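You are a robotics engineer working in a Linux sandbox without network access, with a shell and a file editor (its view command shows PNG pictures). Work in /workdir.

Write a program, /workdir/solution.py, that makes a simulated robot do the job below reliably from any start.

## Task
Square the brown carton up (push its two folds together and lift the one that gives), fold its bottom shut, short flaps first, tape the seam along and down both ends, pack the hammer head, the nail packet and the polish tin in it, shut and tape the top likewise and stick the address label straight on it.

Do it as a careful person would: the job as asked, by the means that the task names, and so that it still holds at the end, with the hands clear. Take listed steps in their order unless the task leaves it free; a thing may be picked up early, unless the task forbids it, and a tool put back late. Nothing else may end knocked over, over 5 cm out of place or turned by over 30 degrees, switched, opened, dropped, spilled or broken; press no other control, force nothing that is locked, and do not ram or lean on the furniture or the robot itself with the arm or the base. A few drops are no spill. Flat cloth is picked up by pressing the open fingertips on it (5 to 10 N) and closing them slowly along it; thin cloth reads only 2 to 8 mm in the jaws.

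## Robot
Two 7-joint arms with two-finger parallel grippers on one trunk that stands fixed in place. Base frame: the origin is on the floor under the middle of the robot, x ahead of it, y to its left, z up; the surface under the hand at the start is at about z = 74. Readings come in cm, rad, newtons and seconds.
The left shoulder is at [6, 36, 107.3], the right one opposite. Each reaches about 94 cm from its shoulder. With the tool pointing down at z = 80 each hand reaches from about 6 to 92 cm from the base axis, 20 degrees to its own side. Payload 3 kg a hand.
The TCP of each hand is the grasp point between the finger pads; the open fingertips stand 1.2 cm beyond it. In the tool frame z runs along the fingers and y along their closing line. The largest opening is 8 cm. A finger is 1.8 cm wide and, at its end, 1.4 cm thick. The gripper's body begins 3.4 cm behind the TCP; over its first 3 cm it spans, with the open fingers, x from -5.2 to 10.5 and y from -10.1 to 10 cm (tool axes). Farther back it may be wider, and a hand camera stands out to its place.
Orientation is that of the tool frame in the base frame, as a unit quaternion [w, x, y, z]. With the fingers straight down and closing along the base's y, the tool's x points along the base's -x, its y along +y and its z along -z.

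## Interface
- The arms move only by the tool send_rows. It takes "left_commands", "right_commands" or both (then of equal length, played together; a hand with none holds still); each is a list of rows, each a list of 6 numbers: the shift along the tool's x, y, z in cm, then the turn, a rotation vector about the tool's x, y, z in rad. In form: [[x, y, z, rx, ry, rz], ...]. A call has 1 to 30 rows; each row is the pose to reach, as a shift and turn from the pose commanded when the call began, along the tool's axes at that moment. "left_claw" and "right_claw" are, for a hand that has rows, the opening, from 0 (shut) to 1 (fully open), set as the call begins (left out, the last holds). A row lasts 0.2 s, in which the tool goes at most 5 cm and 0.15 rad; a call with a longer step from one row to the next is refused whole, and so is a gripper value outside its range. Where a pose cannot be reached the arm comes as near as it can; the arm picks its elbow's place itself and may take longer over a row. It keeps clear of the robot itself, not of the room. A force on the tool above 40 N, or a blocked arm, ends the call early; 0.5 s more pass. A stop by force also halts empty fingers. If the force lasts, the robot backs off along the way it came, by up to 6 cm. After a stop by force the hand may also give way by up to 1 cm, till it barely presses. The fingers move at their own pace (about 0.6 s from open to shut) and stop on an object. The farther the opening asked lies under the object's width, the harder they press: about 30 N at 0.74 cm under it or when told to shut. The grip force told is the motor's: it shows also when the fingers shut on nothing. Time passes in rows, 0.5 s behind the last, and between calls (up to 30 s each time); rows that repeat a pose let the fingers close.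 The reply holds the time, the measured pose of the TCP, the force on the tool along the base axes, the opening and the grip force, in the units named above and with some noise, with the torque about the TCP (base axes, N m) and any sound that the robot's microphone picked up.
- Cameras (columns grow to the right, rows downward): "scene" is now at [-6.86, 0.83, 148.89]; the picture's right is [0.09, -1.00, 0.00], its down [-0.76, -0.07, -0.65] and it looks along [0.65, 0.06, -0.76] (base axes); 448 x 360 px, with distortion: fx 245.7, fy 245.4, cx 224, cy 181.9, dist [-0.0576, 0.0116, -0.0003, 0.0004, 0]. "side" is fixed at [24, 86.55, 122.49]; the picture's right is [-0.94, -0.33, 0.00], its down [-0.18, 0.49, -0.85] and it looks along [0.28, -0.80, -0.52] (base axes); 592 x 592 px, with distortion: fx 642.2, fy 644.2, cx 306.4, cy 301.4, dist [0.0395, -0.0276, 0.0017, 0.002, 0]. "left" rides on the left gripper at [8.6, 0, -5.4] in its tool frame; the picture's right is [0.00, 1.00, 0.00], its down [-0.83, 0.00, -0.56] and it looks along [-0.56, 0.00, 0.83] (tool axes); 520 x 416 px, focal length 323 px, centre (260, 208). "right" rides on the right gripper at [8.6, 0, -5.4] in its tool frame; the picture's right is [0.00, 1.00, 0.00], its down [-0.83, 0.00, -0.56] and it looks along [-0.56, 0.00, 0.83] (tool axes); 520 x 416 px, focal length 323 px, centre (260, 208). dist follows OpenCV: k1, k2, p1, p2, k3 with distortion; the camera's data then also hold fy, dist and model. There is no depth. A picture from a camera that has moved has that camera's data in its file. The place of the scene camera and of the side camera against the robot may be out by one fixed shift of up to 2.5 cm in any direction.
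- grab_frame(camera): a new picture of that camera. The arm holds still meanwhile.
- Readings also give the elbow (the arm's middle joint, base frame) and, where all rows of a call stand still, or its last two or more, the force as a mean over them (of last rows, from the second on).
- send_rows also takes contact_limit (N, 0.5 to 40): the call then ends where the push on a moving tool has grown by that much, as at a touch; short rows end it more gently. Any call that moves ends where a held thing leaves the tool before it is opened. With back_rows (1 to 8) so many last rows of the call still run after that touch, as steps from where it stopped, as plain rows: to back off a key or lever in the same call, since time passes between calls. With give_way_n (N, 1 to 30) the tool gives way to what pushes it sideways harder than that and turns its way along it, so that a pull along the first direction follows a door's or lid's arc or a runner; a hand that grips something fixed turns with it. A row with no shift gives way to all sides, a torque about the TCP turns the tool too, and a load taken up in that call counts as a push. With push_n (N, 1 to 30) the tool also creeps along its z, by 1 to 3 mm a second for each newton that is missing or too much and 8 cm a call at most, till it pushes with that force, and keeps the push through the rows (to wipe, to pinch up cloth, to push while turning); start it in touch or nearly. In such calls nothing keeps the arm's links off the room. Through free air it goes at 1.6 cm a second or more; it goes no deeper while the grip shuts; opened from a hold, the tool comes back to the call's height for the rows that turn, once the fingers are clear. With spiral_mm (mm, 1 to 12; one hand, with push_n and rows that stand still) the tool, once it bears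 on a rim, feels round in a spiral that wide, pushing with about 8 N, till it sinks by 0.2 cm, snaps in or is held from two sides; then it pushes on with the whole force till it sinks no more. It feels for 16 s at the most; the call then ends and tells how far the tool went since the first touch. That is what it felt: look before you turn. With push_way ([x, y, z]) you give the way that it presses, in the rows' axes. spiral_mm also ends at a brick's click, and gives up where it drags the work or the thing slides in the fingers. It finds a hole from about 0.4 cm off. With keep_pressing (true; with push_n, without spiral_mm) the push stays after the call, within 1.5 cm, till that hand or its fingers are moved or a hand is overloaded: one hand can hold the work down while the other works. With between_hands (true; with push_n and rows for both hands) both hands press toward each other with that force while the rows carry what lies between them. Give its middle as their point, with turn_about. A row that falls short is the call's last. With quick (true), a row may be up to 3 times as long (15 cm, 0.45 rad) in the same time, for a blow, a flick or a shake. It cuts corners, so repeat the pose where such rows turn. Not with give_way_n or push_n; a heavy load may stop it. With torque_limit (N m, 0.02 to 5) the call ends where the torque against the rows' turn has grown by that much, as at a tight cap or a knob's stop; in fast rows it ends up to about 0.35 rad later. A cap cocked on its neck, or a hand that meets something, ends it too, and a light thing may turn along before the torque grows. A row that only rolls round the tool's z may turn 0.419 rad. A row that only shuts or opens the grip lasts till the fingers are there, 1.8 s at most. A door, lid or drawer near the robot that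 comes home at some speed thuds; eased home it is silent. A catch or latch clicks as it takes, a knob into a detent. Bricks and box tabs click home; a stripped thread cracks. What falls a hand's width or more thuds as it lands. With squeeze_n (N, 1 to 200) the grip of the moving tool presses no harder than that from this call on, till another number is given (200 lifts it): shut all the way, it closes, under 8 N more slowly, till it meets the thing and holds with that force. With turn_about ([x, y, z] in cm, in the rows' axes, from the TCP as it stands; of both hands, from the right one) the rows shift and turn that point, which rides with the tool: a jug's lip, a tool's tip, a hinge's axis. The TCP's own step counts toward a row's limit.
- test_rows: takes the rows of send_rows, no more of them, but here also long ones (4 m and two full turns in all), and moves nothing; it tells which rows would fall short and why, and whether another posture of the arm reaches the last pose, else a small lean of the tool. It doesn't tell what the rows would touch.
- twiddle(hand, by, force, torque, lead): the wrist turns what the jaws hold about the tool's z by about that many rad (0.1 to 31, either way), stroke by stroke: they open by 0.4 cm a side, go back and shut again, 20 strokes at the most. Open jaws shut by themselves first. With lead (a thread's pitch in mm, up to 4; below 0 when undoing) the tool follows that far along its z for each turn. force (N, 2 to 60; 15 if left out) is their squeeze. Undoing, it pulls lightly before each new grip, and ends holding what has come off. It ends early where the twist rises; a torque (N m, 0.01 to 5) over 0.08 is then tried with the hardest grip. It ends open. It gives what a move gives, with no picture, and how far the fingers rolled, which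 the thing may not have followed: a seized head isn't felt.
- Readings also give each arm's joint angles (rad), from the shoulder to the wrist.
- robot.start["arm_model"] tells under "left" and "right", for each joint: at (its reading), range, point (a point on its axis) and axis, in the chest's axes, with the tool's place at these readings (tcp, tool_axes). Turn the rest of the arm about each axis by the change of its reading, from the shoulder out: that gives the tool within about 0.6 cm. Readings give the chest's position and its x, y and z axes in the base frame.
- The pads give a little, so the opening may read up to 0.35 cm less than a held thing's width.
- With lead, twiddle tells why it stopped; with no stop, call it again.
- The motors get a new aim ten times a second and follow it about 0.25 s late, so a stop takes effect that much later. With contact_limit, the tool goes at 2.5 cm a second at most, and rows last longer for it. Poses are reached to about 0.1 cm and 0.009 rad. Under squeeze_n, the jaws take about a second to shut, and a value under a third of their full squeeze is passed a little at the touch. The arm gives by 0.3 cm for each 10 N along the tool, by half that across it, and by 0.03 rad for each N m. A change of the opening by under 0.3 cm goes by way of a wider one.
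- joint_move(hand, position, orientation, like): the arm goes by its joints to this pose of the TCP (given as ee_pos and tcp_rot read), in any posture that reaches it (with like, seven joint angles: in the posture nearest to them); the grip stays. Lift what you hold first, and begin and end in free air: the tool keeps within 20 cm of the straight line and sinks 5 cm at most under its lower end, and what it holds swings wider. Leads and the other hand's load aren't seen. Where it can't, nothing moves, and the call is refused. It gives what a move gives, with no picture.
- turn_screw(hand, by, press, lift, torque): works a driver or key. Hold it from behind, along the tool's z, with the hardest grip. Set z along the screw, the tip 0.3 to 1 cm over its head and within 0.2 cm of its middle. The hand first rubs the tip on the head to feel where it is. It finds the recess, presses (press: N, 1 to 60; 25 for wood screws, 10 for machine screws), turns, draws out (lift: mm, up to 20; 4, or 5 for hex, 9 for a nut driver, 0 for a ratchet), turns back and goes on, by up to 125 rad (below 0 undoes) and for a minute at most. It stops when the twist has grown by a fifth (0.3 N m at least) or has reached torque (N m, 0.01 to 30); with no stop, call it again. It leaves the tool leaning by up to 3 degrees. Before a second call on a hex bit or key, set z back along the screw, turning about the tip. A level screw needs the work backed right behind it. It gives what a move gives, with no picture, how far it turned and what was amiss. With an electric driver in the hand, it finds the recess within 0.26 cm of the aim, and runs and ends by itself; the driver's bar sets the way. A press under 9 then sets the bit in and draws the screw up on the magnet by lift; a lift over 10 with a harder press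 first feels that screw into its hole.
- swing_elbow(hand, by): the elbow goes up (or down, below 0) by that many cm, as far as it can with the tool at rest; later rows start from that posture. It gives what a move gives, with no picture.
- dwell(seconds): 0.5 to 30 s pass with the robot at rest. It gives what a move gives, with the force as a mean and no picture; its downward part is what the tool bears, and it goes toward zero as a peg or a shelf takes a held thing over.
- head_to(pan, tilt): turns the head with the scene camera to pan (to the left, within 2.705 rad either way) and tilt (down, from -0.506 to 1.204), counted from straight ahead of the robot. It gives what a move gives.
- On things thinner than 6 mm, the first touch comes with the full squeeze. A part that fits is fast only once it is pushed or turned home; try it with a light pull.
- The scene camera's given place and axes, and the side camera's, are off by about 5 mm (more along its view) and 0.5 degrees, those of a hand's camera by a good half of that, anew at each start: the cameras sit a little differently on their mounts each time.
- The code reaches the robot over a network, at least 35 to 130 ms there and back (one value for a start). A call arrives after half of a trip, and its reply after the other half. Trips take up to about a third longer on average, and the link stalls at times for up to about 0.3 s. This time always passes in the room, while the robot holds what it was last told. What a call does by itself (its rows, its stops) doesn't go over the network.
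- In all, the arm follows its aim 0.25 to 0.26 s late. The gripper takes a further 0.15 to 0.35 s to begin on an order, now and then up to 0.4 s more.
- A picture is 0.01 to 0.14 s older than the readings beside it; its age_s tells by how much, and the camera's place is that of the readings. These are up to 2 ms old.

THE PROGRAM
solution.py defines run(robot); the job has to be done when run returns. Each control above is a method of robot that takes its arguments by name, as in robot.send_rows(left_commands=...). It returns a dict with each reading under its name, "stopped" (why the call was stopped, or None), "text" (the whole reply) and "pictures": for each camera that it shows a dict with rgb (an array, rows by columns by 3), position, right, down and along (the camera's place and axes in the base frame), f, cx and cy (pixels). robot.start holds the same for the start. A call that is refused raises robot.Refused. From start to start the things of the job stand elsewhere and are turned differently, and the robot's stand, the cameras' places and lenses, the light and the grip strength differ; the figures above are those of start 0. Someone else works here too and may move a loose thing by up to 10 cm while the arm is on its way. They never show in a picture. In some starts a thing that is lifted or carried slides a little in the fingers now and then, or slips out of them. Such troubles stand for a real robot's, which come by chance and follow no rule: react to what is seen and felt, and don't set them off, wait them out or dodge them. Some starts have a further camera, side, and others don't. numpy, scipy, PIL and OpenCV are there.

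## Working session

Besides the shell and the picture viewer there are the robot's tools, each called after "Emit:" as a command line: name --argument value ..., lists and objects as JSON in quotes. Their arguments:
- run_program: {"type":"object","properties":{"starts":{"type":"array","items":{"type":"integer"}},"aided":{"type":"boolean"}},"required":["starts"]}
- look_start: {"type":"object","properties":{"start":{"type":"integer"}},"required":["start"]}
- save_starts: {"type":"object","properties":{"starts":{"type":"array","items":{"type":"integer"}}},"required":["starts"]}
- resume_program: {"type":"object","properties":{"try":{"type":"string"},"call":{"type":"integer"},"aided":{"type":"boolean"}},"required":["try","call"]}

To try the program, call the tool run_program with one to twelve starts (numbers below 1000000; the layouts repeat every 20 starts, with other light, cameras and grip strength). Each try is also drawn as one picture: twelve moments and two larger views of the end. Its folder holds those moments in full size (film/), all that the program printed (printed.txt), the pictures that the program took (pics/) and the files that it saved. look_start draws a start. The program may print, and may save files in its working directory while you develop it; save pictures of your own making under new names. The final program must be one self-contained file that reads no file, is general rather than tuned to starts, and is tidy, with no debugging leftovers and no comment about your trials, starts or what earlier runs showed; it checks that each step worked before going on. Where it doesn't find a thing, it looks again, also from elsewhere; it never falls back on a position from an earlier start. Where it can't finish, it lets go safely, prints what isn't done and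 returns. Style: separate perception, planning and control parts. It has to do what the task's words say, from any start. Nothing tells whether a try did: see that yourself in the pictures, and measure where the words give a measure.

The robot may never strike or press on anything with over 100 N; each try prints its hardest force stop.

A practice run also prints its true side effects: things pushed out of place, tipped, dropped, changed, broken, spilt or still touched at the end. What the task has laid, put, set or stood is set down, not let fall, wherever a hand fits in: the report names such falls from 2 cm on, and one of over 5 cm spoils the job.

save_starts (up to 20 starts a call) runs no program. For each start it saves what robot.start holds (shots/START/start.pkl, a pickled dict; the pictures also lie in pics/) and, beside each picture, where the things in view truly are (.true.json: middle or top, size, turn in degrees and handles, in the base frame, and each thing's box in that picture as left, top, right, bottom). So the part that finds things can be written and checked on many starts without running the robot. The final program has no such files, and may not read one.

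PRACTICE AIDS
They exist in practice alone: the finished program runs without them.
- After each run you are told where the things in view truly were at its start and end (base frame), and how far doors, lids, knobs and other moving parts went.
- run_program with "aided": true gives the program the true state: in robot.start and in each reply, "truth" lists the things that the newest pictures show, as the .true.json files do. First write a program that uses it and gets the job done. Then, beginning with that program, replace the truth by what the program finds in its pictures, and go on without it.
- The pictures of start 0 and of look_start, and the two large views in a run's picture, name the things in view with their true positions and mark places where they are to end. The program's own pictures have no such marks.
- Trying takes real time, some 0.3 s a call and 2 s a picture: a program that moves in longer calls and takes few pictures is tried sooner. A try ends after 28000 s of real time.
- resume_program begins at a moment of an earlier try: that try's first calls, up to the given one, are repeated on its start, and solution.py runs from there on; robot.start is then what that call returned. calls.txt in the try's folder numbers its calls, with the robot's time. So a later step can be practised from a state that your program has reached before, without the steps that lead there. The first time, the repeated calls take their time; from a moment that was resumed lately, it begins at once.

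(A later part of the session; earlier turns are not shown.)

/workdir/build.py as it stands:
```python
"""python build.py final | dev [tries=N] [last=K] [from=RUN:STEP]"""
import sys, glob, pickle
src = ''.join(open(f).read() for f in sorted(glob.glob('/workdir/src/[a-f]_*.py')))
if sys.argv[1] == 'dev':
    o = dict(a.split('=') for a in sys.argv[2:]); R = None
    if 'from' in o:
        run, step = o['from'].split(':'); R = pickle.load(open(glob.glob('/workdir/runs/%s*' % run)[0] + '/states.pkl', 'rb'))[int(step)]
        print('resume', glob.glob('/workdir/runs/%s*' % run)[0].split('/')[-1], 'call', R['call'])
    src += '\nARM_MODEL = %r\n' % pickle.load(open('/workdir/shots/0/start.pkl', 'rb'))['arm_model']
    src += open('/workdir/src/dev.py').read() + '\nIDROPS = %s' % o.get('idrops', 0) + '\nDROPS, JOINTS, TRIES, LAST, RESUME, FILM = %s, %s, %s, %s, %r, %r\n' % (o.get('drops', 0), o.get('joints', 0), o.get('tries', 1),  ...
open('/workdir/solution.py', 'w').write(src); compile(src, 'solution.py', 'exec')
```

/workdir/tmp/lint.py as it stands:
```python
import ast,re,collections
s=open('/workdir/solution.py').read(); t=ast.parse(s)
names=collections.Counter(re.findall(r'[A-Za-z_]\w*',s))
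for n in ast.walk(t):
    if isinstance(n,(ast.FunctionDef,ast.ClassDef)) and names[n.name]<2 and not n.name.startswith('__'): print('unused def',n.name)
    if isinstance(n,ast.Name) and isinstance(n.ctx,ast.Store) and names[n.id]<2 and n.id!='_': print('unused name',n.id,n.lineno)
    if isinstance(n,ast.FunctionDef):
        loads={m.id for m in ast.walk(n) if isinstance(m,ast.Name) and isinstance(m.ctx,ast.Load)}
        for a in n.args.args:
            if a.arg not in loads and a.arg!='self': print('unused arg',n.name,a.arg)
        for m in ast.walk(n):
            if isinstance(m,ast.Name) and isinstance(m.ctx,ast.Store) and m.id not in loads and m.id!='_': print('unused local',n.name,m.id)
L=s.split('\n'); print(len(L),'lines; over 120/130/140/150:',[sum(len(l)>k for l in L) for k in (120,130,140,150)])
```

```bash
cd /workdir && python build.py final && python tmp/lint.py; wc -l solution.py; ls bak; diff <(cat bak/solution_077_9of10.py) solution.py | head -200
```

```text
2270 lines; over 120/130/140/150: [96, 1, 0, 0]
2269 solution.py
solution_077_9of10.py
src_040
src_044
src_045
src_049
src_052
src_053
src_055
src_056
src_057
src_060
src_067
src_068
src_074
src_076
src_076b
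src_077
290c290
< FEEDER = Thing('label feeder', 'grey', (box((-5.3, 5.7), (-5.9, 5.9), (0, 7.4)),), 90, (box((-8.4, -5), (-4, 4), (6.8, 7.5)),))
---
> FEEDER = Thing('label feeder', 'grey', (box((-5.3, 5.7), (-5.9, 5.9), (0, 7.4)),), 90, (box((-8.4, -5), (-3.2, 3.2), (6.8, 7.5)),))
1213a1214,1220
> def top_points(thing, place, obstacles):
>     """Points on a thing's top, first those near its middle that leave room for the fingertips."""
>     points = box((0, -0.33, 0.33), (0, -0.25, 0.25), (1,)) * thing.size if thing in ITEMS else thing.size[None] * EZ
>     room = np.minimum(obstacles.distances(place.to_base(points)), 2.8)
>     return points[np.argsort(0.1 * np.abs(points).sum(axis=1) - room)]
> 
> 
1215c1222
<     """Finds ways of moving a thing with the fingertips at a point of its frame: the hand, its pose (base frame), the shift."""
---
>     """Finds ways of moving a thing with the fingertips at points of its frame: the hand, its pose (base frame), the shift."""
1217,1229c1224,1228
<     def __init__(self, thing, place, obstacles, arms, point):
<         self.thing, self.place, self.obstacles, self.arms = thing, place, obstacles, arms
<         frames = [place.moved(point, turn) for turn in range(0, 360, 30)]
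<         itself, holds = Obstacles(place.place(thing.bulk)), []
<         for hand, tilt in itertools.product(arms, DRAG_TILTS):
<             pose = fingertips_down(rot(tilt, 1.0) @ upright())
<             for frame, easy in zip(frames, ease(arms[hand], frames, [shifted(pose, 14 * EZ), pose], obstacles)):
<                 points = hand_points(frame.pose(pose), DRAG_OPENING)
<                 needed = np.interp(np.linalg.norm(points - frame.origin, axis=1), (3, 6), (-0.3, 1.0))
<                 if easy > 0.35 and np.all(itself.distances(points) > needed) and points[:, 2].min() > TABLE_HEIGHT + 0.8:
<                     awkward = np.linalg.norm(tilt) / 30 - min(easy, 2) + (thing is GUN) * 2 * cos(frame.yaw - place.yaw)
<                     holds.append((awkward, hand, frame.pose(pose)))
<         self.holds = [hold[1:] for hold in sorted(holds, key=lambda hold: hold[0])]
---
>     def __init__(self, thing, place, obstacles, arms, *points):
>         self.thing, self.place, self.obstacles, self.arms, self.holds = thing, place, obstacles, arms, []
>         for point in points:
>             if len(self.holds) < 12:
>                 self.holds += [hold[1:] for hold in sorted(self._holds_at(point), key=lambda hold: hold[0])]
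1244,1245c1243,1244
<         for shift, (hand, pose) in itertools.product(shifts, self.holds):
<             if (self._room(hand_points(pose, DRAG_OPENING), shift) > 0.7
---
>         for shift, (hand, pose, room) in itertools.product(shifts, self.holds):
>             if (self._room(hand_points(pose, DRAG_OPENING), shift) > room - 0.05
1249a1249,1262
>     def _holds_at(self, point):
>         """The ways of putting the fingertips at a point, each as its awkwardness, the hand, its pose and its room."""
>         frames = [self.place.moved(point, turn) for turn in range(0, 360, 30)]
>         itself = Obstacles(self.place.place(self.thing.bulk))
>         for hand, tilt in itertools.product(self.arms, DRAG_TILTS):
>             pose = fingertips_down(rot(tilt, 1.0) @ upright())
>             for frame, easy in zip(frames, ease(self.arms[hand], frames, [shifted(pose, 14 * EZ), pose], self.obstacles)):
>                 points = hand_points(frame.pose(pose), DRAG_OPENING)
>                 needed = np.interp(np.linalg.norm(points - frame.origin, axis=1), (3, 6), (-0.3, 1.0))
>                 room = min(self.obstacles.clearance(points), points[:, 2].min() - TABLE_HEIGHT, 0.75)
>                 if easy > 0.35 and room > 0.35 and np.all(itself.distances(points) > needed):
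>                     facing = (self.thing is GUN) * 2 * cos(frame.yaw - self.place.yaw)
>                     yield np.linalg.norm(tilt) / 30 - min(easy, 2) - 10 * room + facing, hand, frame.pose(pose), room
> 
1723c1736,1737
<             dragging = Dragging(thing, self.places[thing], self.obstacles(thing, *ignored), self.free_arms, thing.size[2] * EZ)
---
>             place, obstacles = self.places[thing], self.obstacles(thing, *ignored)
>             dragging = Dragging(thing, place, obstacles, self.free_arms, *top_points(thing, place, obstacles))
2150a2165
>         self.make_way(hand, (frame.origin,))
2214a2230
>             self.make_way(hand, self.hands.aim[hand])
```

```bash
cd /workdir && cp -r src bak/src_078b && python build.py dev tries=99 last=11 idrops=1 && grep -n "idrops\|IDROPS" src/dev.py | head; ls runs | tail -25
```

```text
98:        if s.lost.count(item) >= IDROPS: return super().bring(item)
076_start168
076_start169
076_start174
076_start176
076_start177
077_start200
077_start201
077_start202
077_start203
077_start204
077_start205
077_start206
077_start207
077_start208
077_start209
078_start210
078_start211
078_start212
078_start213
078_start214
078_start215
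078_start216
078_start217
078_start218
078_start219
```

Emit:
run_program --starts '[210,212,213,215,217,219,205,221]' --aided true

```text
start 210: the program ran to its end; ended at 848 s after 294 calls; force stops 0; side effects: none; picture: runs/079_start210/film.png
truly, at the start (base frame, cm): brown carton middle [61.7, 11.2, 74.2], turned -67.0 degrees; hammer head middle [55.9, 28.3, 75.5], turned -169.0 degrees; brown carton inside top [58.0, 9.7, 81.3], turned -67.0 degrees; nail packet middle [64.5, 40.1, 75.4], turned 154.0 degrees; polish tin middle [60.2, -40.2, 75.6], turned -24.0 degrees; address label middle [80.0, 39.1, 81.5], turned -85.0 degrees; brown carton back bottom flap middle [59.6, -4.8, 75.1], turned to 0.0 degrees (shut 90.0, open 0.0); brown carton right bottom flap middle [61.1, -7.5, 74.4], turned to -0.0 degrees (shut 90.0, open 0.0); brown carton front bottom flap middle [54.2, 8.1, 74.2], turned to 0.0 degrees (shut 90.0, open 0.0); brown carton left bottom flap middle [53.4, 11.0, 74.8], turned to 0.0 degrees (shut 90.0, open 0.0); brown carton back wall middle [67.1, -1.7, 75.1], turned to 178.0 degrees (shut 90.0, open 0.0); brown carton right wall middle [68.3, -4.5, 74.4], turned to 2.0 degrees (shut 90.0, open 0.0); brown carton left wall middle [60.5, 14.0, 74.8], turned to 2.0 degrees (shut 90.0, open 0.0); brown carton left top flap middle [67.7, 17.0, 74.8], turned to 0.0 degrees (shut 90.0, open 0.0); brown carton back top flap middle [74.6, 1.4, 75.1], turned to 0.0 degrees (shut 90.0, open 0.0); red tape gun middle [72.4, -21.6, 76.9], turned 10.0 degrees
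truly, at the end (base frame, cm): brown carton middle [60.9, 4.1, 78.7], turned -176.0 degrees; hammer head middle [62.5, 13.7, 76.2], turned 4.0 degrees; brown carton inside top [60.4, 11.3, 74.8], turned -176.0 degrees; nail packet middle [63.1, 9.8, 76.1], turned -176.0 degrees; polish tin middle [55.5, 10.2, 76.3], turned 136.0 degrees; address label middle [80.0, 39.1, 81.5], turned -85.0 degrees; brown carton back top flap middle [59.0, 22.0, 83.1], turned to -93.9 degrees (shut 90.0, open 0.0); brown carton front top flap middle [61.1, 0.6, 83.1], turned to -93.7 degrees (shut 90.0, open 0.0); brown carton right top flap middle [49.9, 10.6, 86.5], turned to -0.0 degrees (shut 90.0, open 0.0); brown carton left top flap middle [70.2, 12.0, 86.5], turned to 0.0 degrees (shut 90.0, open 0.0); brown carton back wall middle [59.3, 18.4, 78.7], turned to 92.7 degrees (shut 90.0, open 0.0); brown carton right wall middle [49.9, 10.6, 78.7], turned to 87.3 degrees (shut 90.0, open 0.0); brown carton left wall middle [70.2, 12.0, 78.7], turned to 87.3 degrees (shut 90.0, open 0.0); red tape gun middle [72.3, -21.2, 76.9], turned 11.0 degrees; brown carton back bottom flap middle [59.5, 14.8, 74.2], turned to 90.1 degrees (shut 90.0, open 0.0); brown carton right bottom flap middle [53.4, 11.0, 74.5], turned to 89.8 degrees (shut 90.0, open 0.0)
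truly, parts that move: brown carton back bottom flap turns from 90 (shut) to 0 (open) degrees: 0 at the start, -0.1 to 90.4 on the way, 90.1 at the end; brown carton right bottom flap turns from 90 (shut) to 0 (open) degrees: -0 at the start, -0 to 155.5 on the way, 89.8 at the end; brown carton front bottom flap turns from 90 (shut) to 0 (open) degrees: 0 at the start, 0 to 90.5 on the way, 90.1 at the end; brown carton left bottom flap turns from 90 (shut) to 0 (open) degrees: 0 at the start, 0 to 155.1 on the way, 89.7 at the end; brown carton back wall turns from 90 (shut) to 0 (open) degrees: 178 at the start, 45 to 178 on the way, 92.7 at the end; brown carton right wall turns from 90 (shut) to 0 (open) degrees: 2 at the start, 2 to 135 on the way, 87.3 at the end; brown carton left wall turns from 90 (shut) to 0 (open) degrees: 2 at the start, 2 to 135 on the way, 87.3 at the end; brown carton left top flap turns from 90 (shut) to 0 (open) degrees: 0 at the start, 0 to 0 on the way, 0 at the end
1.00 1.00 1.00 call 202 Trying to pack the hammer head: DROPPED.
call 234 Trying to pack the nail packet: DROPPED.
call 267 Trying to pack the polish tin: DROPPED.
done 294

start 212: the program ran to its end; ended at 968 s after 323 calls; force stops 0; side effects: none; picture: runs/079_start212/film.png
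truly, at the start (base frame, cm): brown carton middle [38.1, 10.9, 74.2], turned -68.0 degrees; hammer head middle [29.8, 37.6, 75.5], turned -22.0 degrees; brown carton inside top [34.5, 9.4, 81.3], turned -68.0 degrees; nail packet middle [40.5, 38.9, 75.4], turned -82.0 degrees; polish tin middle [42.2, -39.0, 75.6], turned -160.0 degrees; address label middle [47.5, 32.0, 81.5], turned -87.0 degrees; label feeder middle [51.3, 32.2, 77.7], turned -87.0 degrees; brown carton left top flap middle [44.2, 16.6, 74.8], turned to 0.0 degrees (shut 90.0, open 0.0); brown carton front top flap middle [45.7, 13.9, 74.2], turned to 0.0 degrees (shut 90.0, open 0.0); brown carton left wall middle [37.0, 13.7, 74.8], turned to 2.0 degrees (shut 90.0, open 0.0); brown carton back wall middle [43.4, -2.1, 75.1], turned to 178.0 degrees (shut 90.0, open 0.0); brown carton back bottom flap middle [35.8, -5.1, 75.1], turned to 0.0 degrees (shut 90.0, open 0.0); brown carton right wall middle [44.5, -4.9, 74.4], turned to 2.0 degrees (shut 90.0, open 0.0); brown carton right bottom flap middle [37.3, -7.8, 74.4], turned to -0.0 degrees (shut 90.0, open 0.0); brown carton back top flap middle [50.9, 1.0, 75.1], turned to 0.0 degrees (shut 90.0, open 0.0); red tape gun middle [47.4, -21.6, 76.9], turned 10.0 degrees
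truly, at the end (base frame, cm): brown carton middle [46.4, 3.0, 78.7], turned -168.0 degrees; hammer head middle [47.2, 13.1, 76.2], turned -167.0 degrees; brown carton inside top [44.9, 10.0, 74.8], turned -168.0 degrees; nail packet middle [47.1, 8.4, 76.9], turned 13.0 degrees; polish tin middle [39.5, 8.5, 77.4], turned -79.0 degrees; address label middle [47.5, 32.0, 81.5], turned -87.0 degrees; brown carton back top flap middle [42.1, 20.3, 83.0], turned to -95.1 degrees (shut 90.0, open 0.0); brown carton front top flap middle [47.2, -0.5, 83.1], turned to -92.7 degrees (shut 90.0, open 0.0); brown carton right top flap middle [34.7, 7.8, 86.5], turned to 0.0 degrees (shut 90.0, open 0.0); brown carton left top flap middle [54.6, 12.1, 86.5], turned to 0.0 degrees (shut 90.0, open 0.0); brown carton back wall middle [42.8, 16.9, 78.7], turned to 92.4 degrees (shut 90.0, open 0.0); leaflet middle [75.1, -0.9, 87.3], turned -90.0 degrees; label feeder middle [51.3, 32.2, 77.7], turned -87.0 degrees; brown carton right wall middle [34.7, 7.8, 78.7], turned to 87.6 degrees (shut 90.0, open 0.0); brown carton left wall middle [54.6, 12.1, 78.7], turned to 87.6 degrees (shut 90.0, open 0.0); red tape gun middle [47.5, -21.6, 76.9], turned 10.0 degrees
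truly, parts that move: brown carton left top flap turns from 90 (shut) to 0 (open) degrees: 0 at the start, 0 to 0 on the way, 0 at the end; brown carton front top flap turns from 90 (shut) to 0 (open) degrees: 0 at the start, -154 to 1.5 on the way, -92.7 at the end; brown carton left wall turns from 90 (shut) to 0 (open) degrees: 2 at the start, 2 to 135 on the way, 87.6 at the end; brown carton back wall turns from 90 (shut) to 0 (open) degrees: 178 at the start, 45 to 178 on the way, 92.4 at the end; brown carton back bottom flap turns from 90 (shut) to 0 (open) degrees: 0 at the start, -0.3 to 90.5 on the way, 90.2 at the end; brown carton right wall turns from 90 (shut) to 0 (open) degrees: 2 at the start, 2 to 135 on the way, 87.6 at the end; brown carton right bottom flap turns from 90 (shut) to 0 (open) degrees: -0 at the start, -0 to 158 on the way, 89.9 at the end; brown carton back top flap turns from 90 (shut) to 0 (open) degrees: 0 at the start, -157.4 to 1.6 on the way, -95.1 at the end
1.00 1.00 1.00 call 205 Trying to pack the hammer head: DROPPED.
call 242 Trying to pack the nail packet: DROPPED.
call 295 Trying to pack the polish tin: DROPPED.
done 323

start 213: the program ran to its end; ended at 959 s after 308 calls; force stops 0; side effects: none; picture: runs/079_start213/film.png
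truly, at the start (base frame, cm): brown carton middle [43.8, 7.4, 74.2], turned -115.0 degrees; hammer head middle [30.0, 27.4, 75.5], turned 92.0 degrees; brown carton inside top [40.2, 9.0, 81.3], turned -115.0 degrees; nail packet middle [33.5, 43.0, 75.4], turned -155.0 degrees; polish tin middle [26.4, -21.0, 75.6], turned -164.0 degrees; address label middle [46.4, 30.8, 81.5], turned -84.0 degrees; label feeder middle [50.2, 31.2, 77.7], turned -84.0 degrees; brown carton back top flap middle [45.3, -8.7, 75.1], turned to 0.0 degrees (shut 90.0, open 0.0); brown carton back wall middle [37.9, -5.3, 75.1], turned to 178.0 degrees (shut 90.0, open 0.0); brown carton front top flap middle [51.1, 4.0, 74.2], turned to 0.0 degrees (shut 90.0, open 0.0); brown carton left top flap middle [52.0, 6.9, 74.8], turned to 0.0 degrees (shut 90.0, open 0.0); brown carton left wall middle [45.0, 10.1, 74.8], turned to 2.0 degrees (shut 90.0, open 0.0); brown carton back bottom flap middle [30.5, -1.9, 75.1], turned to 0.0 degrees (shut 90.0, open 0.0); red tape gun middle [47.4, -26.6, 76.9], turned 10.0 degrees; brown carton right bottom flap middle [29.6, -4.8, 74.4], turned to -0.0 degrees (shut 90.0, open 0.0); brown carton front bottom flap middle [36.4, 10.8, 74.2], turned to 0.0 degrees (shut 90.0, open 0.0)
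truly, at the end (base frame, cm): brown carton middle [46.4, 2.4, 78.7], turned -166.0 degrees; hammer head middle [46.5, 12.3, 76.2], turned -169.0 degrees; brown carton inside top [44.7, 9.4, 74.8], turned -166.0 degrees; nail packet middle [47.8, 8.2, 76.1], turned -166.0 degrees; polish tin middle [40.8, 7.7, 76.3], turned -178.0 degrees; address label middle [46.4, 30.8, 81.5], turned -84.0 degrees; brown carton back top flap middle [41.4, 19.6, 83.1], turned to -92.8 degrees (shut 90.0, open 0.0); brown carton front top flap middle [47.3, -1.0, 83.0], turned to -94.7 degrees (shut 90.0, open 0.0); brown carton left top flap middle [54.2, 11.8, 86.5], turned to 0.0 degrees (shut 90.0, open 0.0); brown carton right top flap middle [34.5, 6.8, 86.5], turned to 0.0 degrees (shut 90.0, open 0.0); brown carton back wall middle [42.3, 16.2, 78.7], turned to 92.7 degrees (shut 90.0, open 0.0); label feeder middle [50.2, 31.2, 77.7], turned -84.0 degrees; leaflet middle [77.1, -5.7, 87.3], turned -93.0 degrees; brown carton left wall middle [54.2, 11.8, 78.7], turned to 87.3 degrees (shut 90.0, open 0.0); brown carton right wall middle [34.5, 6.8, 78.7], turned to 87.3 degrees (shut 90.0, open 0.0); brown carton back bottom flap middle [43.2, 12.7, 74.2], turned to 90.2 degrees (shut 90.0, open 0.0)
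truly, parts that move: brown carton back top flap turns from 90 (shut) to 0 (open) degrees: 0 at the start, -153.6 to 2.2 on the way, -92.8 at the end; brown carton back wall turns from 90 (shut) to 0 (open) degrees: 178 at the start, 45 to 178 on the way, 92.7 at the end; brown carton front top flap turns from 90 (shut) to 0 (open) degrees: 0 at the start, -156.8 to 0.8 on the way, -94.7 at the end; brown carton left top flap turns from 90 (shut) to 0 (open) degrees: 0 at the start, 0 to 0 on the way, 0 at the end; brown carton left wall turns from 90 (shut) to 0 (open) degrees: 2 at the start, 2 to 135 on the way, 87.3 at the end; brown carton back bottom flap turns from 90 (shut) to 0 (open) degrees: 0 at the start, -0.2 to 90.5 on the way, 90.2 at the end; brown carton right bottom flap turns from 90 (shut) to 0 (open) degrees: -0 at the start, -0 to 156.6 on the way, 89.9 at the end; brown carton front bottom flap turns from 90 (shut) to 0 (open) degrees: 0 at the start, 0 to 90.5 on the way, 90.2 at the end
1.00 1.00 1.00 call 193 Trying to pack the hammer head: DROPPED.
call 268 Trying to pack the nail packet: DROPPED.
call 298 Trying to pack the polish tin: DROPPED.
done 308

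start 215: the program ran to its end; ended at 1077 s after 358 calls; force stops 0; side effects: none; picture: runs/079_start215/film.png
truly, at the start (base frame, cm): brown carton middle [52.2, 3.4, 74.2], turned -144.0 degrees; hammer head middle [34.8, 25.1, 75.5], turned -94.0 degrees; brown carton inside top [49.9, 6.6, 81.3], turned -144.0 degrees; nail packet middle [37.5, 38.0, 75.4], turned -172.0 degrees; polish tin middle [49.3, -43.0, 75.6], turned -146.0 degrees; address label middle [47.7, 37.0, 81.5], turned -107.0 degrees; label feeder middle [51.3, 35.8, 77.7], turned -107.0 degrees; leaflet middle [77.4, 2.3, 87.3], turned -91.0 degrees; brown carton left bottom flap middle [50.1, 11.4, 74.8], turned to 0.0 degrees (shut 90.0, open 0.0); brown carton left top flap middle [59.2, -1.1, 74.8], turned to 0.0 degrees (shut 90.0, open 0.0); brown carton front top flap middle [56.9, -3.2, 74.2], turned to 0.0 degrees (shut 90.0, open 0.0); brown carton front bottom flap middle [47.4, 10.0, 74.2], turned to 0.0 degrees (shut 90.0, open 0.0); red tape gun middle [47.4, -26.6, 76.9], turned 10.0 degrees; brown carton left wall middle [54.6, 5.1, 74.8], turned to 2.0 degrees (shut 90.0, open 0.0); brown carton back top flap middle [45.6, -11.4, 75.1], turned to 0.0 degrees (shut 90.0, open 0.0); brown carton back wall middle [40.8, -4.8, 75.1], turned to 178.0 degrees (shut 90.0, open 0.0)
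truly, at the end (base frame, cm): brown carton middle [49.5, 1.1, 78.7], turned -171.0 degrees; hammer head middle [50.9, 10.9, 76.2], turned -172.0 degrees; brown carton inside top [48.4, 8.2, 74.8], turned -171.0 degrees; nail packet middle [51.6, 7.0, 76.1], turned -171.0 degrees; polish tin middle [44.3, 7.0, 76.3], turned 67.0 degrees; address label middle [47.7, 37.0, 81.5], turned -107.0 degrees; brown carton back top flap middle [46.1, 18.7, 83.0], turned to -95.0 degrees (shut 90.0, open 0.0); brown carton front top flap middle [50.1, -2.4, 83.0], turned to -95.1 degrees (shut 90.0, open 0.0); brown carton right top flap middle [38.0, 6.5, 86.5], turned to -0.0 degrees (shut 90.0, open 0.0); brown carton left top flap middle [58.1, 9.8, 86.5], turned to 0.0 degrees (shut 90.0, open 0.0); brown carton back wall middle [46.6, 15.2, 78.7], turned to 92.8 degrees (shut 90.0, open 0.0); label feeder middle [51.3, 35.8, 77.7], turned -107.0 degrees; brown carton right wall middle [38.0, 6.5, 78.7], turned to 87.2 degrees (shut 90.0, open 0.0); brown carton left wall middle [58.1, 9.8, 78.7], turned to 87.2 degrees (shut 90.0, open 0.0); leaflet middle [77.4, 2.3, 87.3], turned -91.0 degrees; brown carton back bottom flap middle [47.2, 11.7, 74.2], turned to 90.1 degrees (shut 90.0, open 0.0)
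truly, parts that move: brown carton left bottom flap turns from 90 (shut) to 0 (open) degrees: 0 at the start, 0 to 156.7 on the way, 89.8 at the end; brown carton left top flap turns from 90 (shut) to 0 (open) degrees: 0 at the start, 0 to 0 on the way, 0 at the end; brown carton front top flap turns from 90 (shut) to 0 (open) degrees: 0 at the start, -157.4 to 0.7 on the way, -95.1 at the end; brown carton front bottom flap turns from 90 (shut) to 0 (open) degrees: 0 at the start, 0 to 90.5 on the way, 90.2 at the end; brown carton left wall turns from 90 (shut) to 0 (open) degrees: 2 at the start, 2 to 135 on the way, 87.2 at the end; brown carton back top flap turns from 90 (shut) to 0 (open) degrees: 0 at the start, -157 to 1.9 on the way, -95 at the end; brown carton back wall turns from 90 (shut) to 0 (open) degrees: 178 at the start, 45 to 178 on the way, 92.8 at the end; brown carton back bottom flap turns from 90 (shut) to 0 (open) degrees: 0 at the start, -0.1 to 90.5 on the way, 90.1 at the end
1.00 1.00 1.00 call 214 Trying to pack the hammer head: DROPPED.
call 277 Trying to pack the nail packet: DROPPED.
call 316 Trying to pack the polish tin: the polish tin is not in the fingers.
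call 330 Trying to pack the polish tin: DROPPED.
done 358

start 217: the program ran to its end; ended at 1018 s after 325 calls; force stops 0; side effects: none; picture: runs/079_start217/film.png
truly, at the start (base frame, cm): brown carton middle [35.5, 8.4, 74.2], turned -78.0 degrees; hammer head middle [38.9, 34.8, 75.5], turned 63.0 degrees; brown carton inside top [31.6, 7.6, 81.3], turned -78.0 degrees; nail packet middle [47.9, 30.4, 75.4], turned 72.0 degrees; polish tin middle [44.8, -38.1, 75.6], turned -171.0 degrees; address label middle [60.2, 37.3, 81.5], turned -96.0 degrees; brown carton back top flap middle [46.3, -3.6, 75.1], turned to 0.0 degrees (shut 90.0, open 0.0); brown carton back wall middle [38.4, -5.3, 75.1], turned to 178.0 degrees (shut 90.0, open 0.0); red tape gun middle [47.4, -21.6, 76.9], turned 10.0 degrees; label feeder middle [64.0, 36.9, 77.7], turned -96.0 degrees; leaflet middle [79.7, 7.0, 87.3], turned -85.0 degrees; brown carton front top flap middle [43.4, 10.1, 74.2], turned to 0.0 degrees (shut 90.0, open 0.0); brown carton left top flap middle [42.4, 13.0, 74.8], turned to 0.0 degrees (shut 90.0, open 0.0); brown carton left wall middle [34.8, 11.4, 74.8], turned to 2.0 degrees (shut 90.0, open 0.0); brown carton back bottom flap middle [30.4, -7.0, 75.1], turned to 0.0 degrees (shut 90.0, open 0.0); brown carton right bottom flap middle [31.4, -9.8, 74.4], turned to -0.0 degrees (shut 90.0, open 0.0)
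truly, at the end (base frame, cm): brown carton middle [49.8, 4.0, 78.7], turned -169.0 degrees; hammer head middle [50.6, 14.1, 76.2], turned 10.0 degrees; brown carton inside top [48.5, 11.1, 74.8], turned -169.0 degrees; nail packet middle [51.4, 9.8, 76.1], turned 11.0 degrees; polish tin middle [44.5, 9.7, 76.3], turned -103.0 degrees; address label middle [60.2, 37.3, 81.5], turned -96.0 degrees; brown carton back top flap middle [45.9, 21.5, 83.1], turned to -93.7 degrees (shut 90.0, open 0.0); brown carton front top flap middle [50.4, 0.5, 83.0], turned to -95.0 degrees (shut 90.0, open 0.0); brown carton right top flap middle [38.1, 9.1, 86.5], turned to 0.0 degrees (shut 90.0, open 0.0); brown carton left top flap middle [58.2, 12.9, 86.5], turned to 0.0 degrees (shut 90.0, open 0.0); brown carton back wall middle [46.5, 18.0, 78.7], turned to 92.7 degrees (shut 90.0, open 0.0); brown carton right wall middle [38.1, 9.1, 78.7], turned to 87.3 degrees (shut 90.0, open 0.0); brown carton left wall middle [58.2, 12.9, 78.7], turned to 87.3 degrees (shut 90.0, open 0.0); red tape gun middle [47.5, -21.4, 76.9], turned 10.0 degrees; brown carton back bottom flap middle [47.2, 14.5, 74.2], turned to 90.1 degrees (shut 90.0, open 0.0); leaflet middle [79.7, 7.0, 87.3], turned -85.0 degrees
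truly, parts that move: brown carton back top flap turns from 90 (shut) to 0 (open) degrees: 0 at the start, -154.9 to 1.6 on the way, -93.7 at the end; brown carton back wall turns from 90 (shut) to 0 (open) degrees: 178 at the start, 45 to 178 on the way, 92.7 at the end; brown carton front top flap turns from 90 (shut) to 0 (open) degrees: 0 at the start, -157.4 to 0.6 on the way, -95 at the end; brown carton left top flap turns from 90 (shut) to 0 (open) degrees: 0 at the start, 0 to 0 on the way, 0 at the end; brown carton left wall turns from 90 (shut) to 0 (open) degrees: 2 at the start, 2 to 135 on the way, 87.3 at the end; brown carton back bottom flap turns from 90 (shut) to 0 (open) degrees: 0 at the start, -0.3 to 90.5 on the way, 90.1 at the end; brown carton right bottom flap turns from 90 (shut) to 0 (open) degrees: -0 at the start, -0 to 156.5 on the way, 89.8 at the end; brown carton right top flap turns from 90 (shut) to 0 (open) degrees: -0 at the start, -0 to -0 on the way, 0 at the end
call 29 Trying to square the carton up: the fingers do not meet the nail packet.
call 32 Trying to square the carton up: no hand gets at the nail packet.
1.00 1.00 1.00 call 212 Trying to pack the hammer head: DROPPED.
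call 244 Trying to pack the nail packet: DROPPED.
call 299 Trying to pack the polish tin: DROPPED.
done 325

start 219: the program ran to its end; ended at 900 s after 302 calls; force stops 0; side effects: none; picture: runs/079_start219/film.png
truly, at the start (base frame, cm): brown carton middle [41.0, 9.0, 74.2], turned -90.0 degrees; hammer head middle [37.8, 39.3, 75.5], turned -84.0 degrees; brown carton inside top [37.0, 9.0, 81.3], turned -90.0 degrees; nail packet middle [28.9, 25.2, 75.4], turned -84.0 degrees; polish tin middle [34.0, -46.2, 75.6], turned 94.0 degrees; address label middle [51.3, 33.0, 81.5], turned -90.0 degrees; label feeder middle [55.1, 33.0, 77.7], turned -90.0 degrees; leaflet middle [75.9, 2.0, 87.3], turned -90.0 degrees; brown carton left wall middle [41.0, 12.0, 74.8], turned to 2.0 degrees (shut 90.0, open 0.0); brown carton left bottom flap middle [33.3, 12.0, 74.8], turned to 0.0 degrees (shut 90.0, open 0.0); brown carton left top flap middle [48.7, 12.0, 74.8], turned to 0.0 degrees (shut 90.0, open 0.0); brown carton back top flap middle [49.1, -5.0, 75.1], turned to 0.0 degrees (shut 90.0, open 0.0); brown carton front bottom flap middle [32.9, 9.0, 74.2], turned to 0.0 degrees (shut 90.0, open 0.0); red tape gun middle [47.4, -26.6, 76.9], turned 10.0 degrees; brown carton front top flap middle [49.1, 9.0, 74.2], turned to 0.0 degrees (shut 90.0, open 0.0); brown carton back wall middle [41.0, -5.0, 75.1], turned to 178.0 degrees (shut 90.0, open 0.0)
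truly, at the end (base frame, cm): brown carton middle [48.4, 1.8, 78.7], turned -172.0 degrees; hammer head middle [49.4, 11.8, 76.2], turned 9.0 degrees; brown carton inside top [47.3, 8.9, 74.8], turned -172.0 degrees; nail packet middle [50.2, 7.7, 76.1], turned -171.0 degrees; polish tin middle [43.0, 7.7, 76.3], turned -74.0 degrees; address label middle [51.3, 33.0, 81.5], turned -90.0 degrees; brown carton back top flap middle [45.2, 19.5, 83.0], turned to -94.9 degrees (shut 90.0, open 0.0); brown carton front top flap middle [48.9, -1.7, 82.9], turned to -95.8 degrees (shut 90.0, open 0.0); brown carton right top flap middle [36.9, 7.4, 86.5], turned to 0.0 degrees (shut 90.0, open 0.0); brown carton left top flap middle [57.1, 10.3, 86.5], turned to 0.0 degrees (shut 90.0, open 0.0); brown carton back wall middle [45.7, 16.0, 78.7], turned to 92.8 degrees (shut 90.0, open 0.0); leaflet middle [75.9, 2.0, 87.3], turned -90.0 degrees; brown carton right wall middle [36.9, 7.5, 78.7], turned to 87.2 degrees (shut 90.0, open 0.0); brown carton left wall middle [57.1, 10.3, 78.7], turned to 87.2 degrees (shut 90.0, open 0.0); label feeder middle [55.1, 33.0, 77.7], turned -90.0 degrees; brown carton back bottom flap middle [46.2, 12.4, 74.2], turned to 90.1 degrees (shut 90.0, open 0.0)
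truly, parts that move: brown carton left wall turns from 90 (shut) to 0 (open) degrees: 2 at the start, 2 to 135 on the way, 87.2 at the end; brown carton left bottom flap turns from 90 (shut) to 0 (open) degrees: 0 at the start, 0 to 156.3 on the way, 89.8 at the end; brown carton left top flap turns from 90 (shut) to 0 (open) degrees: 0 at the start, 0 to 0 on the way, 0 at the end; brown carton back top flap turns from 90 (shut) to 0 (open) degrees: 0 at the start, -156.9 to 1.7 on the way, -94.9 at the end; brown carton front bottom flap turns from 90 (shut) to 0 (open) degrees: 0 at the start, 0 to 90.5 on the way, 90.2 at the end; brown carton front top flap turns from 90 (shut) to 0 (open) degrees: 0 at the start, -158.5 to 1 on the way, -95.8 at the end; brown carton back wall turns from 90 (shut) to 0 (open) degrees: 178 at the start, 45 to 178 on the way, 92.8 at the end; brown carton back bottom flap turns from 90 (shut) to 0 (open) degrees: 0 at the start, -0.4 to 90.5 on the way, 90.1 at the end
1.00 1.00 1.00 call 213 Trying to pack the hammer head: DROPPED.
call 243 Trying to pack the nail packet: DROPPED.
call 276 Trying to pack the polish tin: DROPPED.
done 302

start 205: the program ran to its end; ended at 929 s after 325 calls; force stops 0; side effects: none; picture: runs/079_start205/film.png
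truly, at the start (base frame, cm): brown carton middle [56.0, 24.0, 74.2], turned -90.0 degrees; hammer head middle [73.4, 35.5, 75.5], turned -160.0 degrees; brown carton inside top [52.0, 24.0, 81.3], turned -90.0 degrees; nail packet middle [56.1, 49.8, 75.4], turned 142.0 degrees; polish tin middle [55.4, -30.3, 75.6], turned -51.0 degrees; address label middle [66.3, 48.0, 81.5], turned -90.0 degrees; brown carton left bottom flap middle [48.2, 27.0, 74.8], turned to 0.0 degrees (shut 90.0, open 0.0); brown carton front bottom flap middle [47.9, 24.0, 74.2], turned to 0.0 degrees (shut 90.0, open 0.0); brown carton left wall middle [56.0, 27.0, 74.8], turned to 2.0 degrees (shut 90.0, open 0.0); brown carton left top flap middle [63.7, 27.0, 74.8], turned to 0.0 degrees (shut 90.0, open 0.0); brown carton right bottom flap middle [48.3, 7.0, 74.4], turned to -0.0 degrees (shut 90.0, open 0.0); brown carton back bottom flap middle [47.9, 10.0, 75.1], turned to 0.0 degrees (shut 90.0, open 0.0); brown carton front top flap middle [64.1, 24.0, 74.2], turned to 0.0 degrees (shut 90.0, open 0.0); brown carton back wall middle [56.0, 10.0, 75.1], turned to 178.0 degrees (shut 90.0, open 0.0); label feeder middle [70.1, 48.0, 77.7], turned -90.0 degrees; red tape gun middle [62.4, -11.6, 76.9], turned 10.0 degrees
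truly, at the end (base frame, cm): brown carton middle [54.0, 9.7, 78.7], turned -166.0 degrees; hammer head middle [54.2, 19.6, 76.2], turned 14.0 degrees; brown carton inside top [52.3, 16.7, 74.8], turned -166.0 degrees; nail packet middle [54.8, 15.3, 76.9], turned -165.0 degrees; polish tin middle [46.1, 15.0, 77.4], turned 100.0 degrees; address label middle [66.3, 48.0, 81.5], turned -90.0 degrees; brown carton back top flap middle [49.1, 27.0, 82.9], turned to -96.7 degrees (shut 90.0, open 0.0); brown carton front top flap middle [54.8, 6.3, 83.1], turned to -92.5 degrees (shut 90.0, open 0.0); brown carton right top flap middle [42.1, 14.2, 86.5], turned to -0.0 degrees (shut 90.0, open 0.0); brown carton left top flap middle [61.8, 19.1, 86.5], turned to 0.0 degrees (shut 90.0, open 0.0); brown carton back wall middle [49.9, 23.5, 78.7], turned to 92.7 degrees (shut 90.0, open 0.0); red tape gun middle [62.2, -11.5, 76.9], turned 10.0 degrees; brown carton right wall middle [42.1, 14.2, 78.7], turned to 87.3 degrees (shut 90.0, open 0.0); brown carton left wall middle [61.8, 19.1, 78.7], turned to 87.3 degrees (shut 90.0, open 0.0); brown carton back bottom flap middle [50.8, 20.1, 74.2], turned to 90.1 degrees (shut 90.0, open 0.0); brown carton right bottom flap middle [45.5, 15.2, 74.6], turned to 89.9 degrees (shut 90.0, open 0.0)
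truly, parts that move: brown carton left bottom flap turns from 90 (shut) to 0 (open) degrees: 0 at the start, 0 to 156.9 on the way, 89.8 at the end; brown carton front bottom flap turns from 90 (shut) to 0 (open) degrees: 0 at the start, 0 to 90.5 on the way, 90.2 at the end; brown carton left wall turns from 90 (shut) to 0 (open) degrees: 2 at the start, 2 to 135 on the way, 87.3 at the end; brown carton left top flap turns from 90 (shut) to 0 (open) degrees: 0 at the start, 0 to 0 on the way, 0 at the end; brown carton right bottom flap turns from 90 (shut) to 0 (open) degrees: -0 at the start, -0 to 156.7 on the way, 89.9 at the end; brown carton back bottom flap turns from 90 (shut) to 0 (open) degrees: 0 at the start, -0.2 to 90.5 on the way, 90.1 at the end; brown carton front top flap turns from 90 (shut) to 0 (open) degrees: 0 at the start, -153.4 to 0.6 on the way, -92.5 at the end; brown carton back wall turns from 90 (shut) to 0 (open) degrees: 178 at the start, 45 to 178 on the way, 92.7 at the end
1.00 1.00 1.00 call 197 Trying to pack the hammer head: DROPPED.
call 231 Trying to pack the nail packet: DROPPED.
call 298 Trying to pack the polish tin: DROPPED.
done 325

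start 221: the program ran to its end; ended at 1046 s after 425 calls; force stops 0; side effects: none; picture: runs/079_start221/film.png
truly, at the start (base frame, cm): brown carton middle [53.3, 20.3, 74.2], turned -109.0 degrees; hammer head middle [37.8, 51.4, 75.5], turned 45.0 degrees; brown carton inside top [49.6, 21.6, 81.3], turned -109.0 degrees; nail packet middle [39.7, 41.4, 75.4], turned 92.0 degrees; polish tin middle [43.8, -34.0, 75.6], turned -21.0 degrees; address label middle [56.3, 43.0, 81.5], turned -90.0 degrees; label feeder middle [60.1, 43.0, 77.7], turned -90.0 degrees; brown carton back top flap middle [56.5, 4.4, 75.1], turned to 0.0 degrees (shut 90.0, open 0.0); leaflet middle [80.9, 12.0, 87.3], turned -90.0 degrees; brown carton left bottom flap middle [47.0, 25.6, 74.8], turned to 0.0 degrees (shut 90.0, open 0.0); red tape gun middle [52.4, -16.6, 76.9], turned 10.0 degrees; brown carton back wall middle [48.8, 7.0, 75.1], turned to 178.0 degrees (shut 90.0, open 0.0); brown carton front bottom flap middle [45.6, 22.9, 74.2], turned to 0.0 degrees (shut 90.0, open 0.0); brown carton left wall middle [54.3, 23.1, 74.8], turned to 2.0 degrees (shut 90.0, open 0.0); brown carton front top flap middle [61.0, 17.6, 74.2], turned to 0.0 degrees (shut 90.0, open 0.0); brown carton left top flap middle [61.6, 20.6, 74.8], turned to 0.0 degrees (shut 90.0, open 0.0)
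truly, at the end (base frame, cm): brown carton middle [51.9, 6.1, 78.7], turned -169.0 degrees; hammer head middle [52.5, 16.1, 76.2], turned -170.0 degrees; brown carton inside top [50.5, 13.2, 74.8], turned -169.0 degrees; nail packet middle [53.4, 11.9, 76.1], turned -169.0 degrees; polish tin middle [46.6, -18.7, 80.2], turned 29.0 degrees; address label middle [56.3, 43.0, 81.5], turned -90.0 degrees; brown carton right top flap middle [40.2, 11.1, 86.5], turned to 0.0 degrees (shut 90.0, open 0.0); brown carton back top flap middle [47.7, 23.6, 82.9], turned to -96.8 degrees (shut 90.0, open 0.0); brown carton left top flap middle [60.1, 15.1, 86.5], turned to 0.0 degrees (shut 90.0, open 0.0); brown carton front top flap middle [52.6, 2.6, 83.1], turned to -93.0 degrees (shut 90.0, open 0.0); brown carton back wall middle [48.4, 20.1, 78.7], turned to 92.8 degrees (shut 90.0, open 0.0); brown carton right wall middle [40.2, 11.1, 78.7], turned to 87.2 degrees (shut 90.0, open 0.0); red tape gun middle [52.4, -16.5, 76.9], turned 10.0 degrees; brown carton left wall middle [60.1, 15.1, 78.7], turned to 87.2 degrees (shut 90.0, open 0.0); brown carton back bottom flap middle [49.1, 16.6, 74.2], turned to 90.2 degrees (shut 90.0, open 0.0); brown carton right bottom flap middle [43.6, 12.0, 74.7], turned to 92.7 degrees (shut 90.0, open 0.0)
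truly, parts that move: brown carton back top flap turns from 90 (shut) to 0 (open) degrees: 0 at the start, -159.9 to 0.8 on the way, -96.8 at the end; brown carton left bottom flap turns from 90 (shut) to 0 (open) degrees: 0 at the start, 0 to 158.5 on the way, 89.8 at the end; brown carton back wall turns from 90 (shut) to 0 (open) degrees: 178 at the start, 45 to 178 on the way, 92.8 at the end; brown carton front bottom flap turns from 90 (shut) to 0 (open) degrees: 0 at the start, 0 to 90.5 on the way, 90.2 at the end; brown carton left wall turns from 90 (shut) to 0 (open) degrees: 2 at the start, 2 to 135 on the way, 87.2 at the end; brown carton front top flap turns from 90 (shut) to 0 (open) degrees: 0 at the start, -154.1 to 0.9 on the way, -93 at the end; brown carton left top flap turns from 90 (shut) to 0 (open) degrees: 0 at the start, 0 to 0 on the way, 0 at the end; brown carton back bottom flap turns from 90 (shut) to 0 (open) degrees: 0 at the start, -0.2 to 90.5 on the way, 90.2 at the end
1.00 1.00 1.00 call 170 Trying to pack the hammer head: DROPPED.
call 199 Trying to pack the nail packet: the fingers met something beside the nail packet.
call 224 Trying to pack the nail packet: DROPPED.
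call 269 Trying to pack the polish tin: DROPPED.
call 300 Trying to pack the polish tin: the polish tin is not to be seen.
call 331 Trying to pack the polish tin: the polish tin is not to be seen.
call 362 Trying to pack the polish tin: the polish tin is not to be seen.
call 393 Trying to pack the polish tin: the polish tin is not to be seen.
call 425 Trying to pack the polish tin: the polish tin is not to be seen.
```

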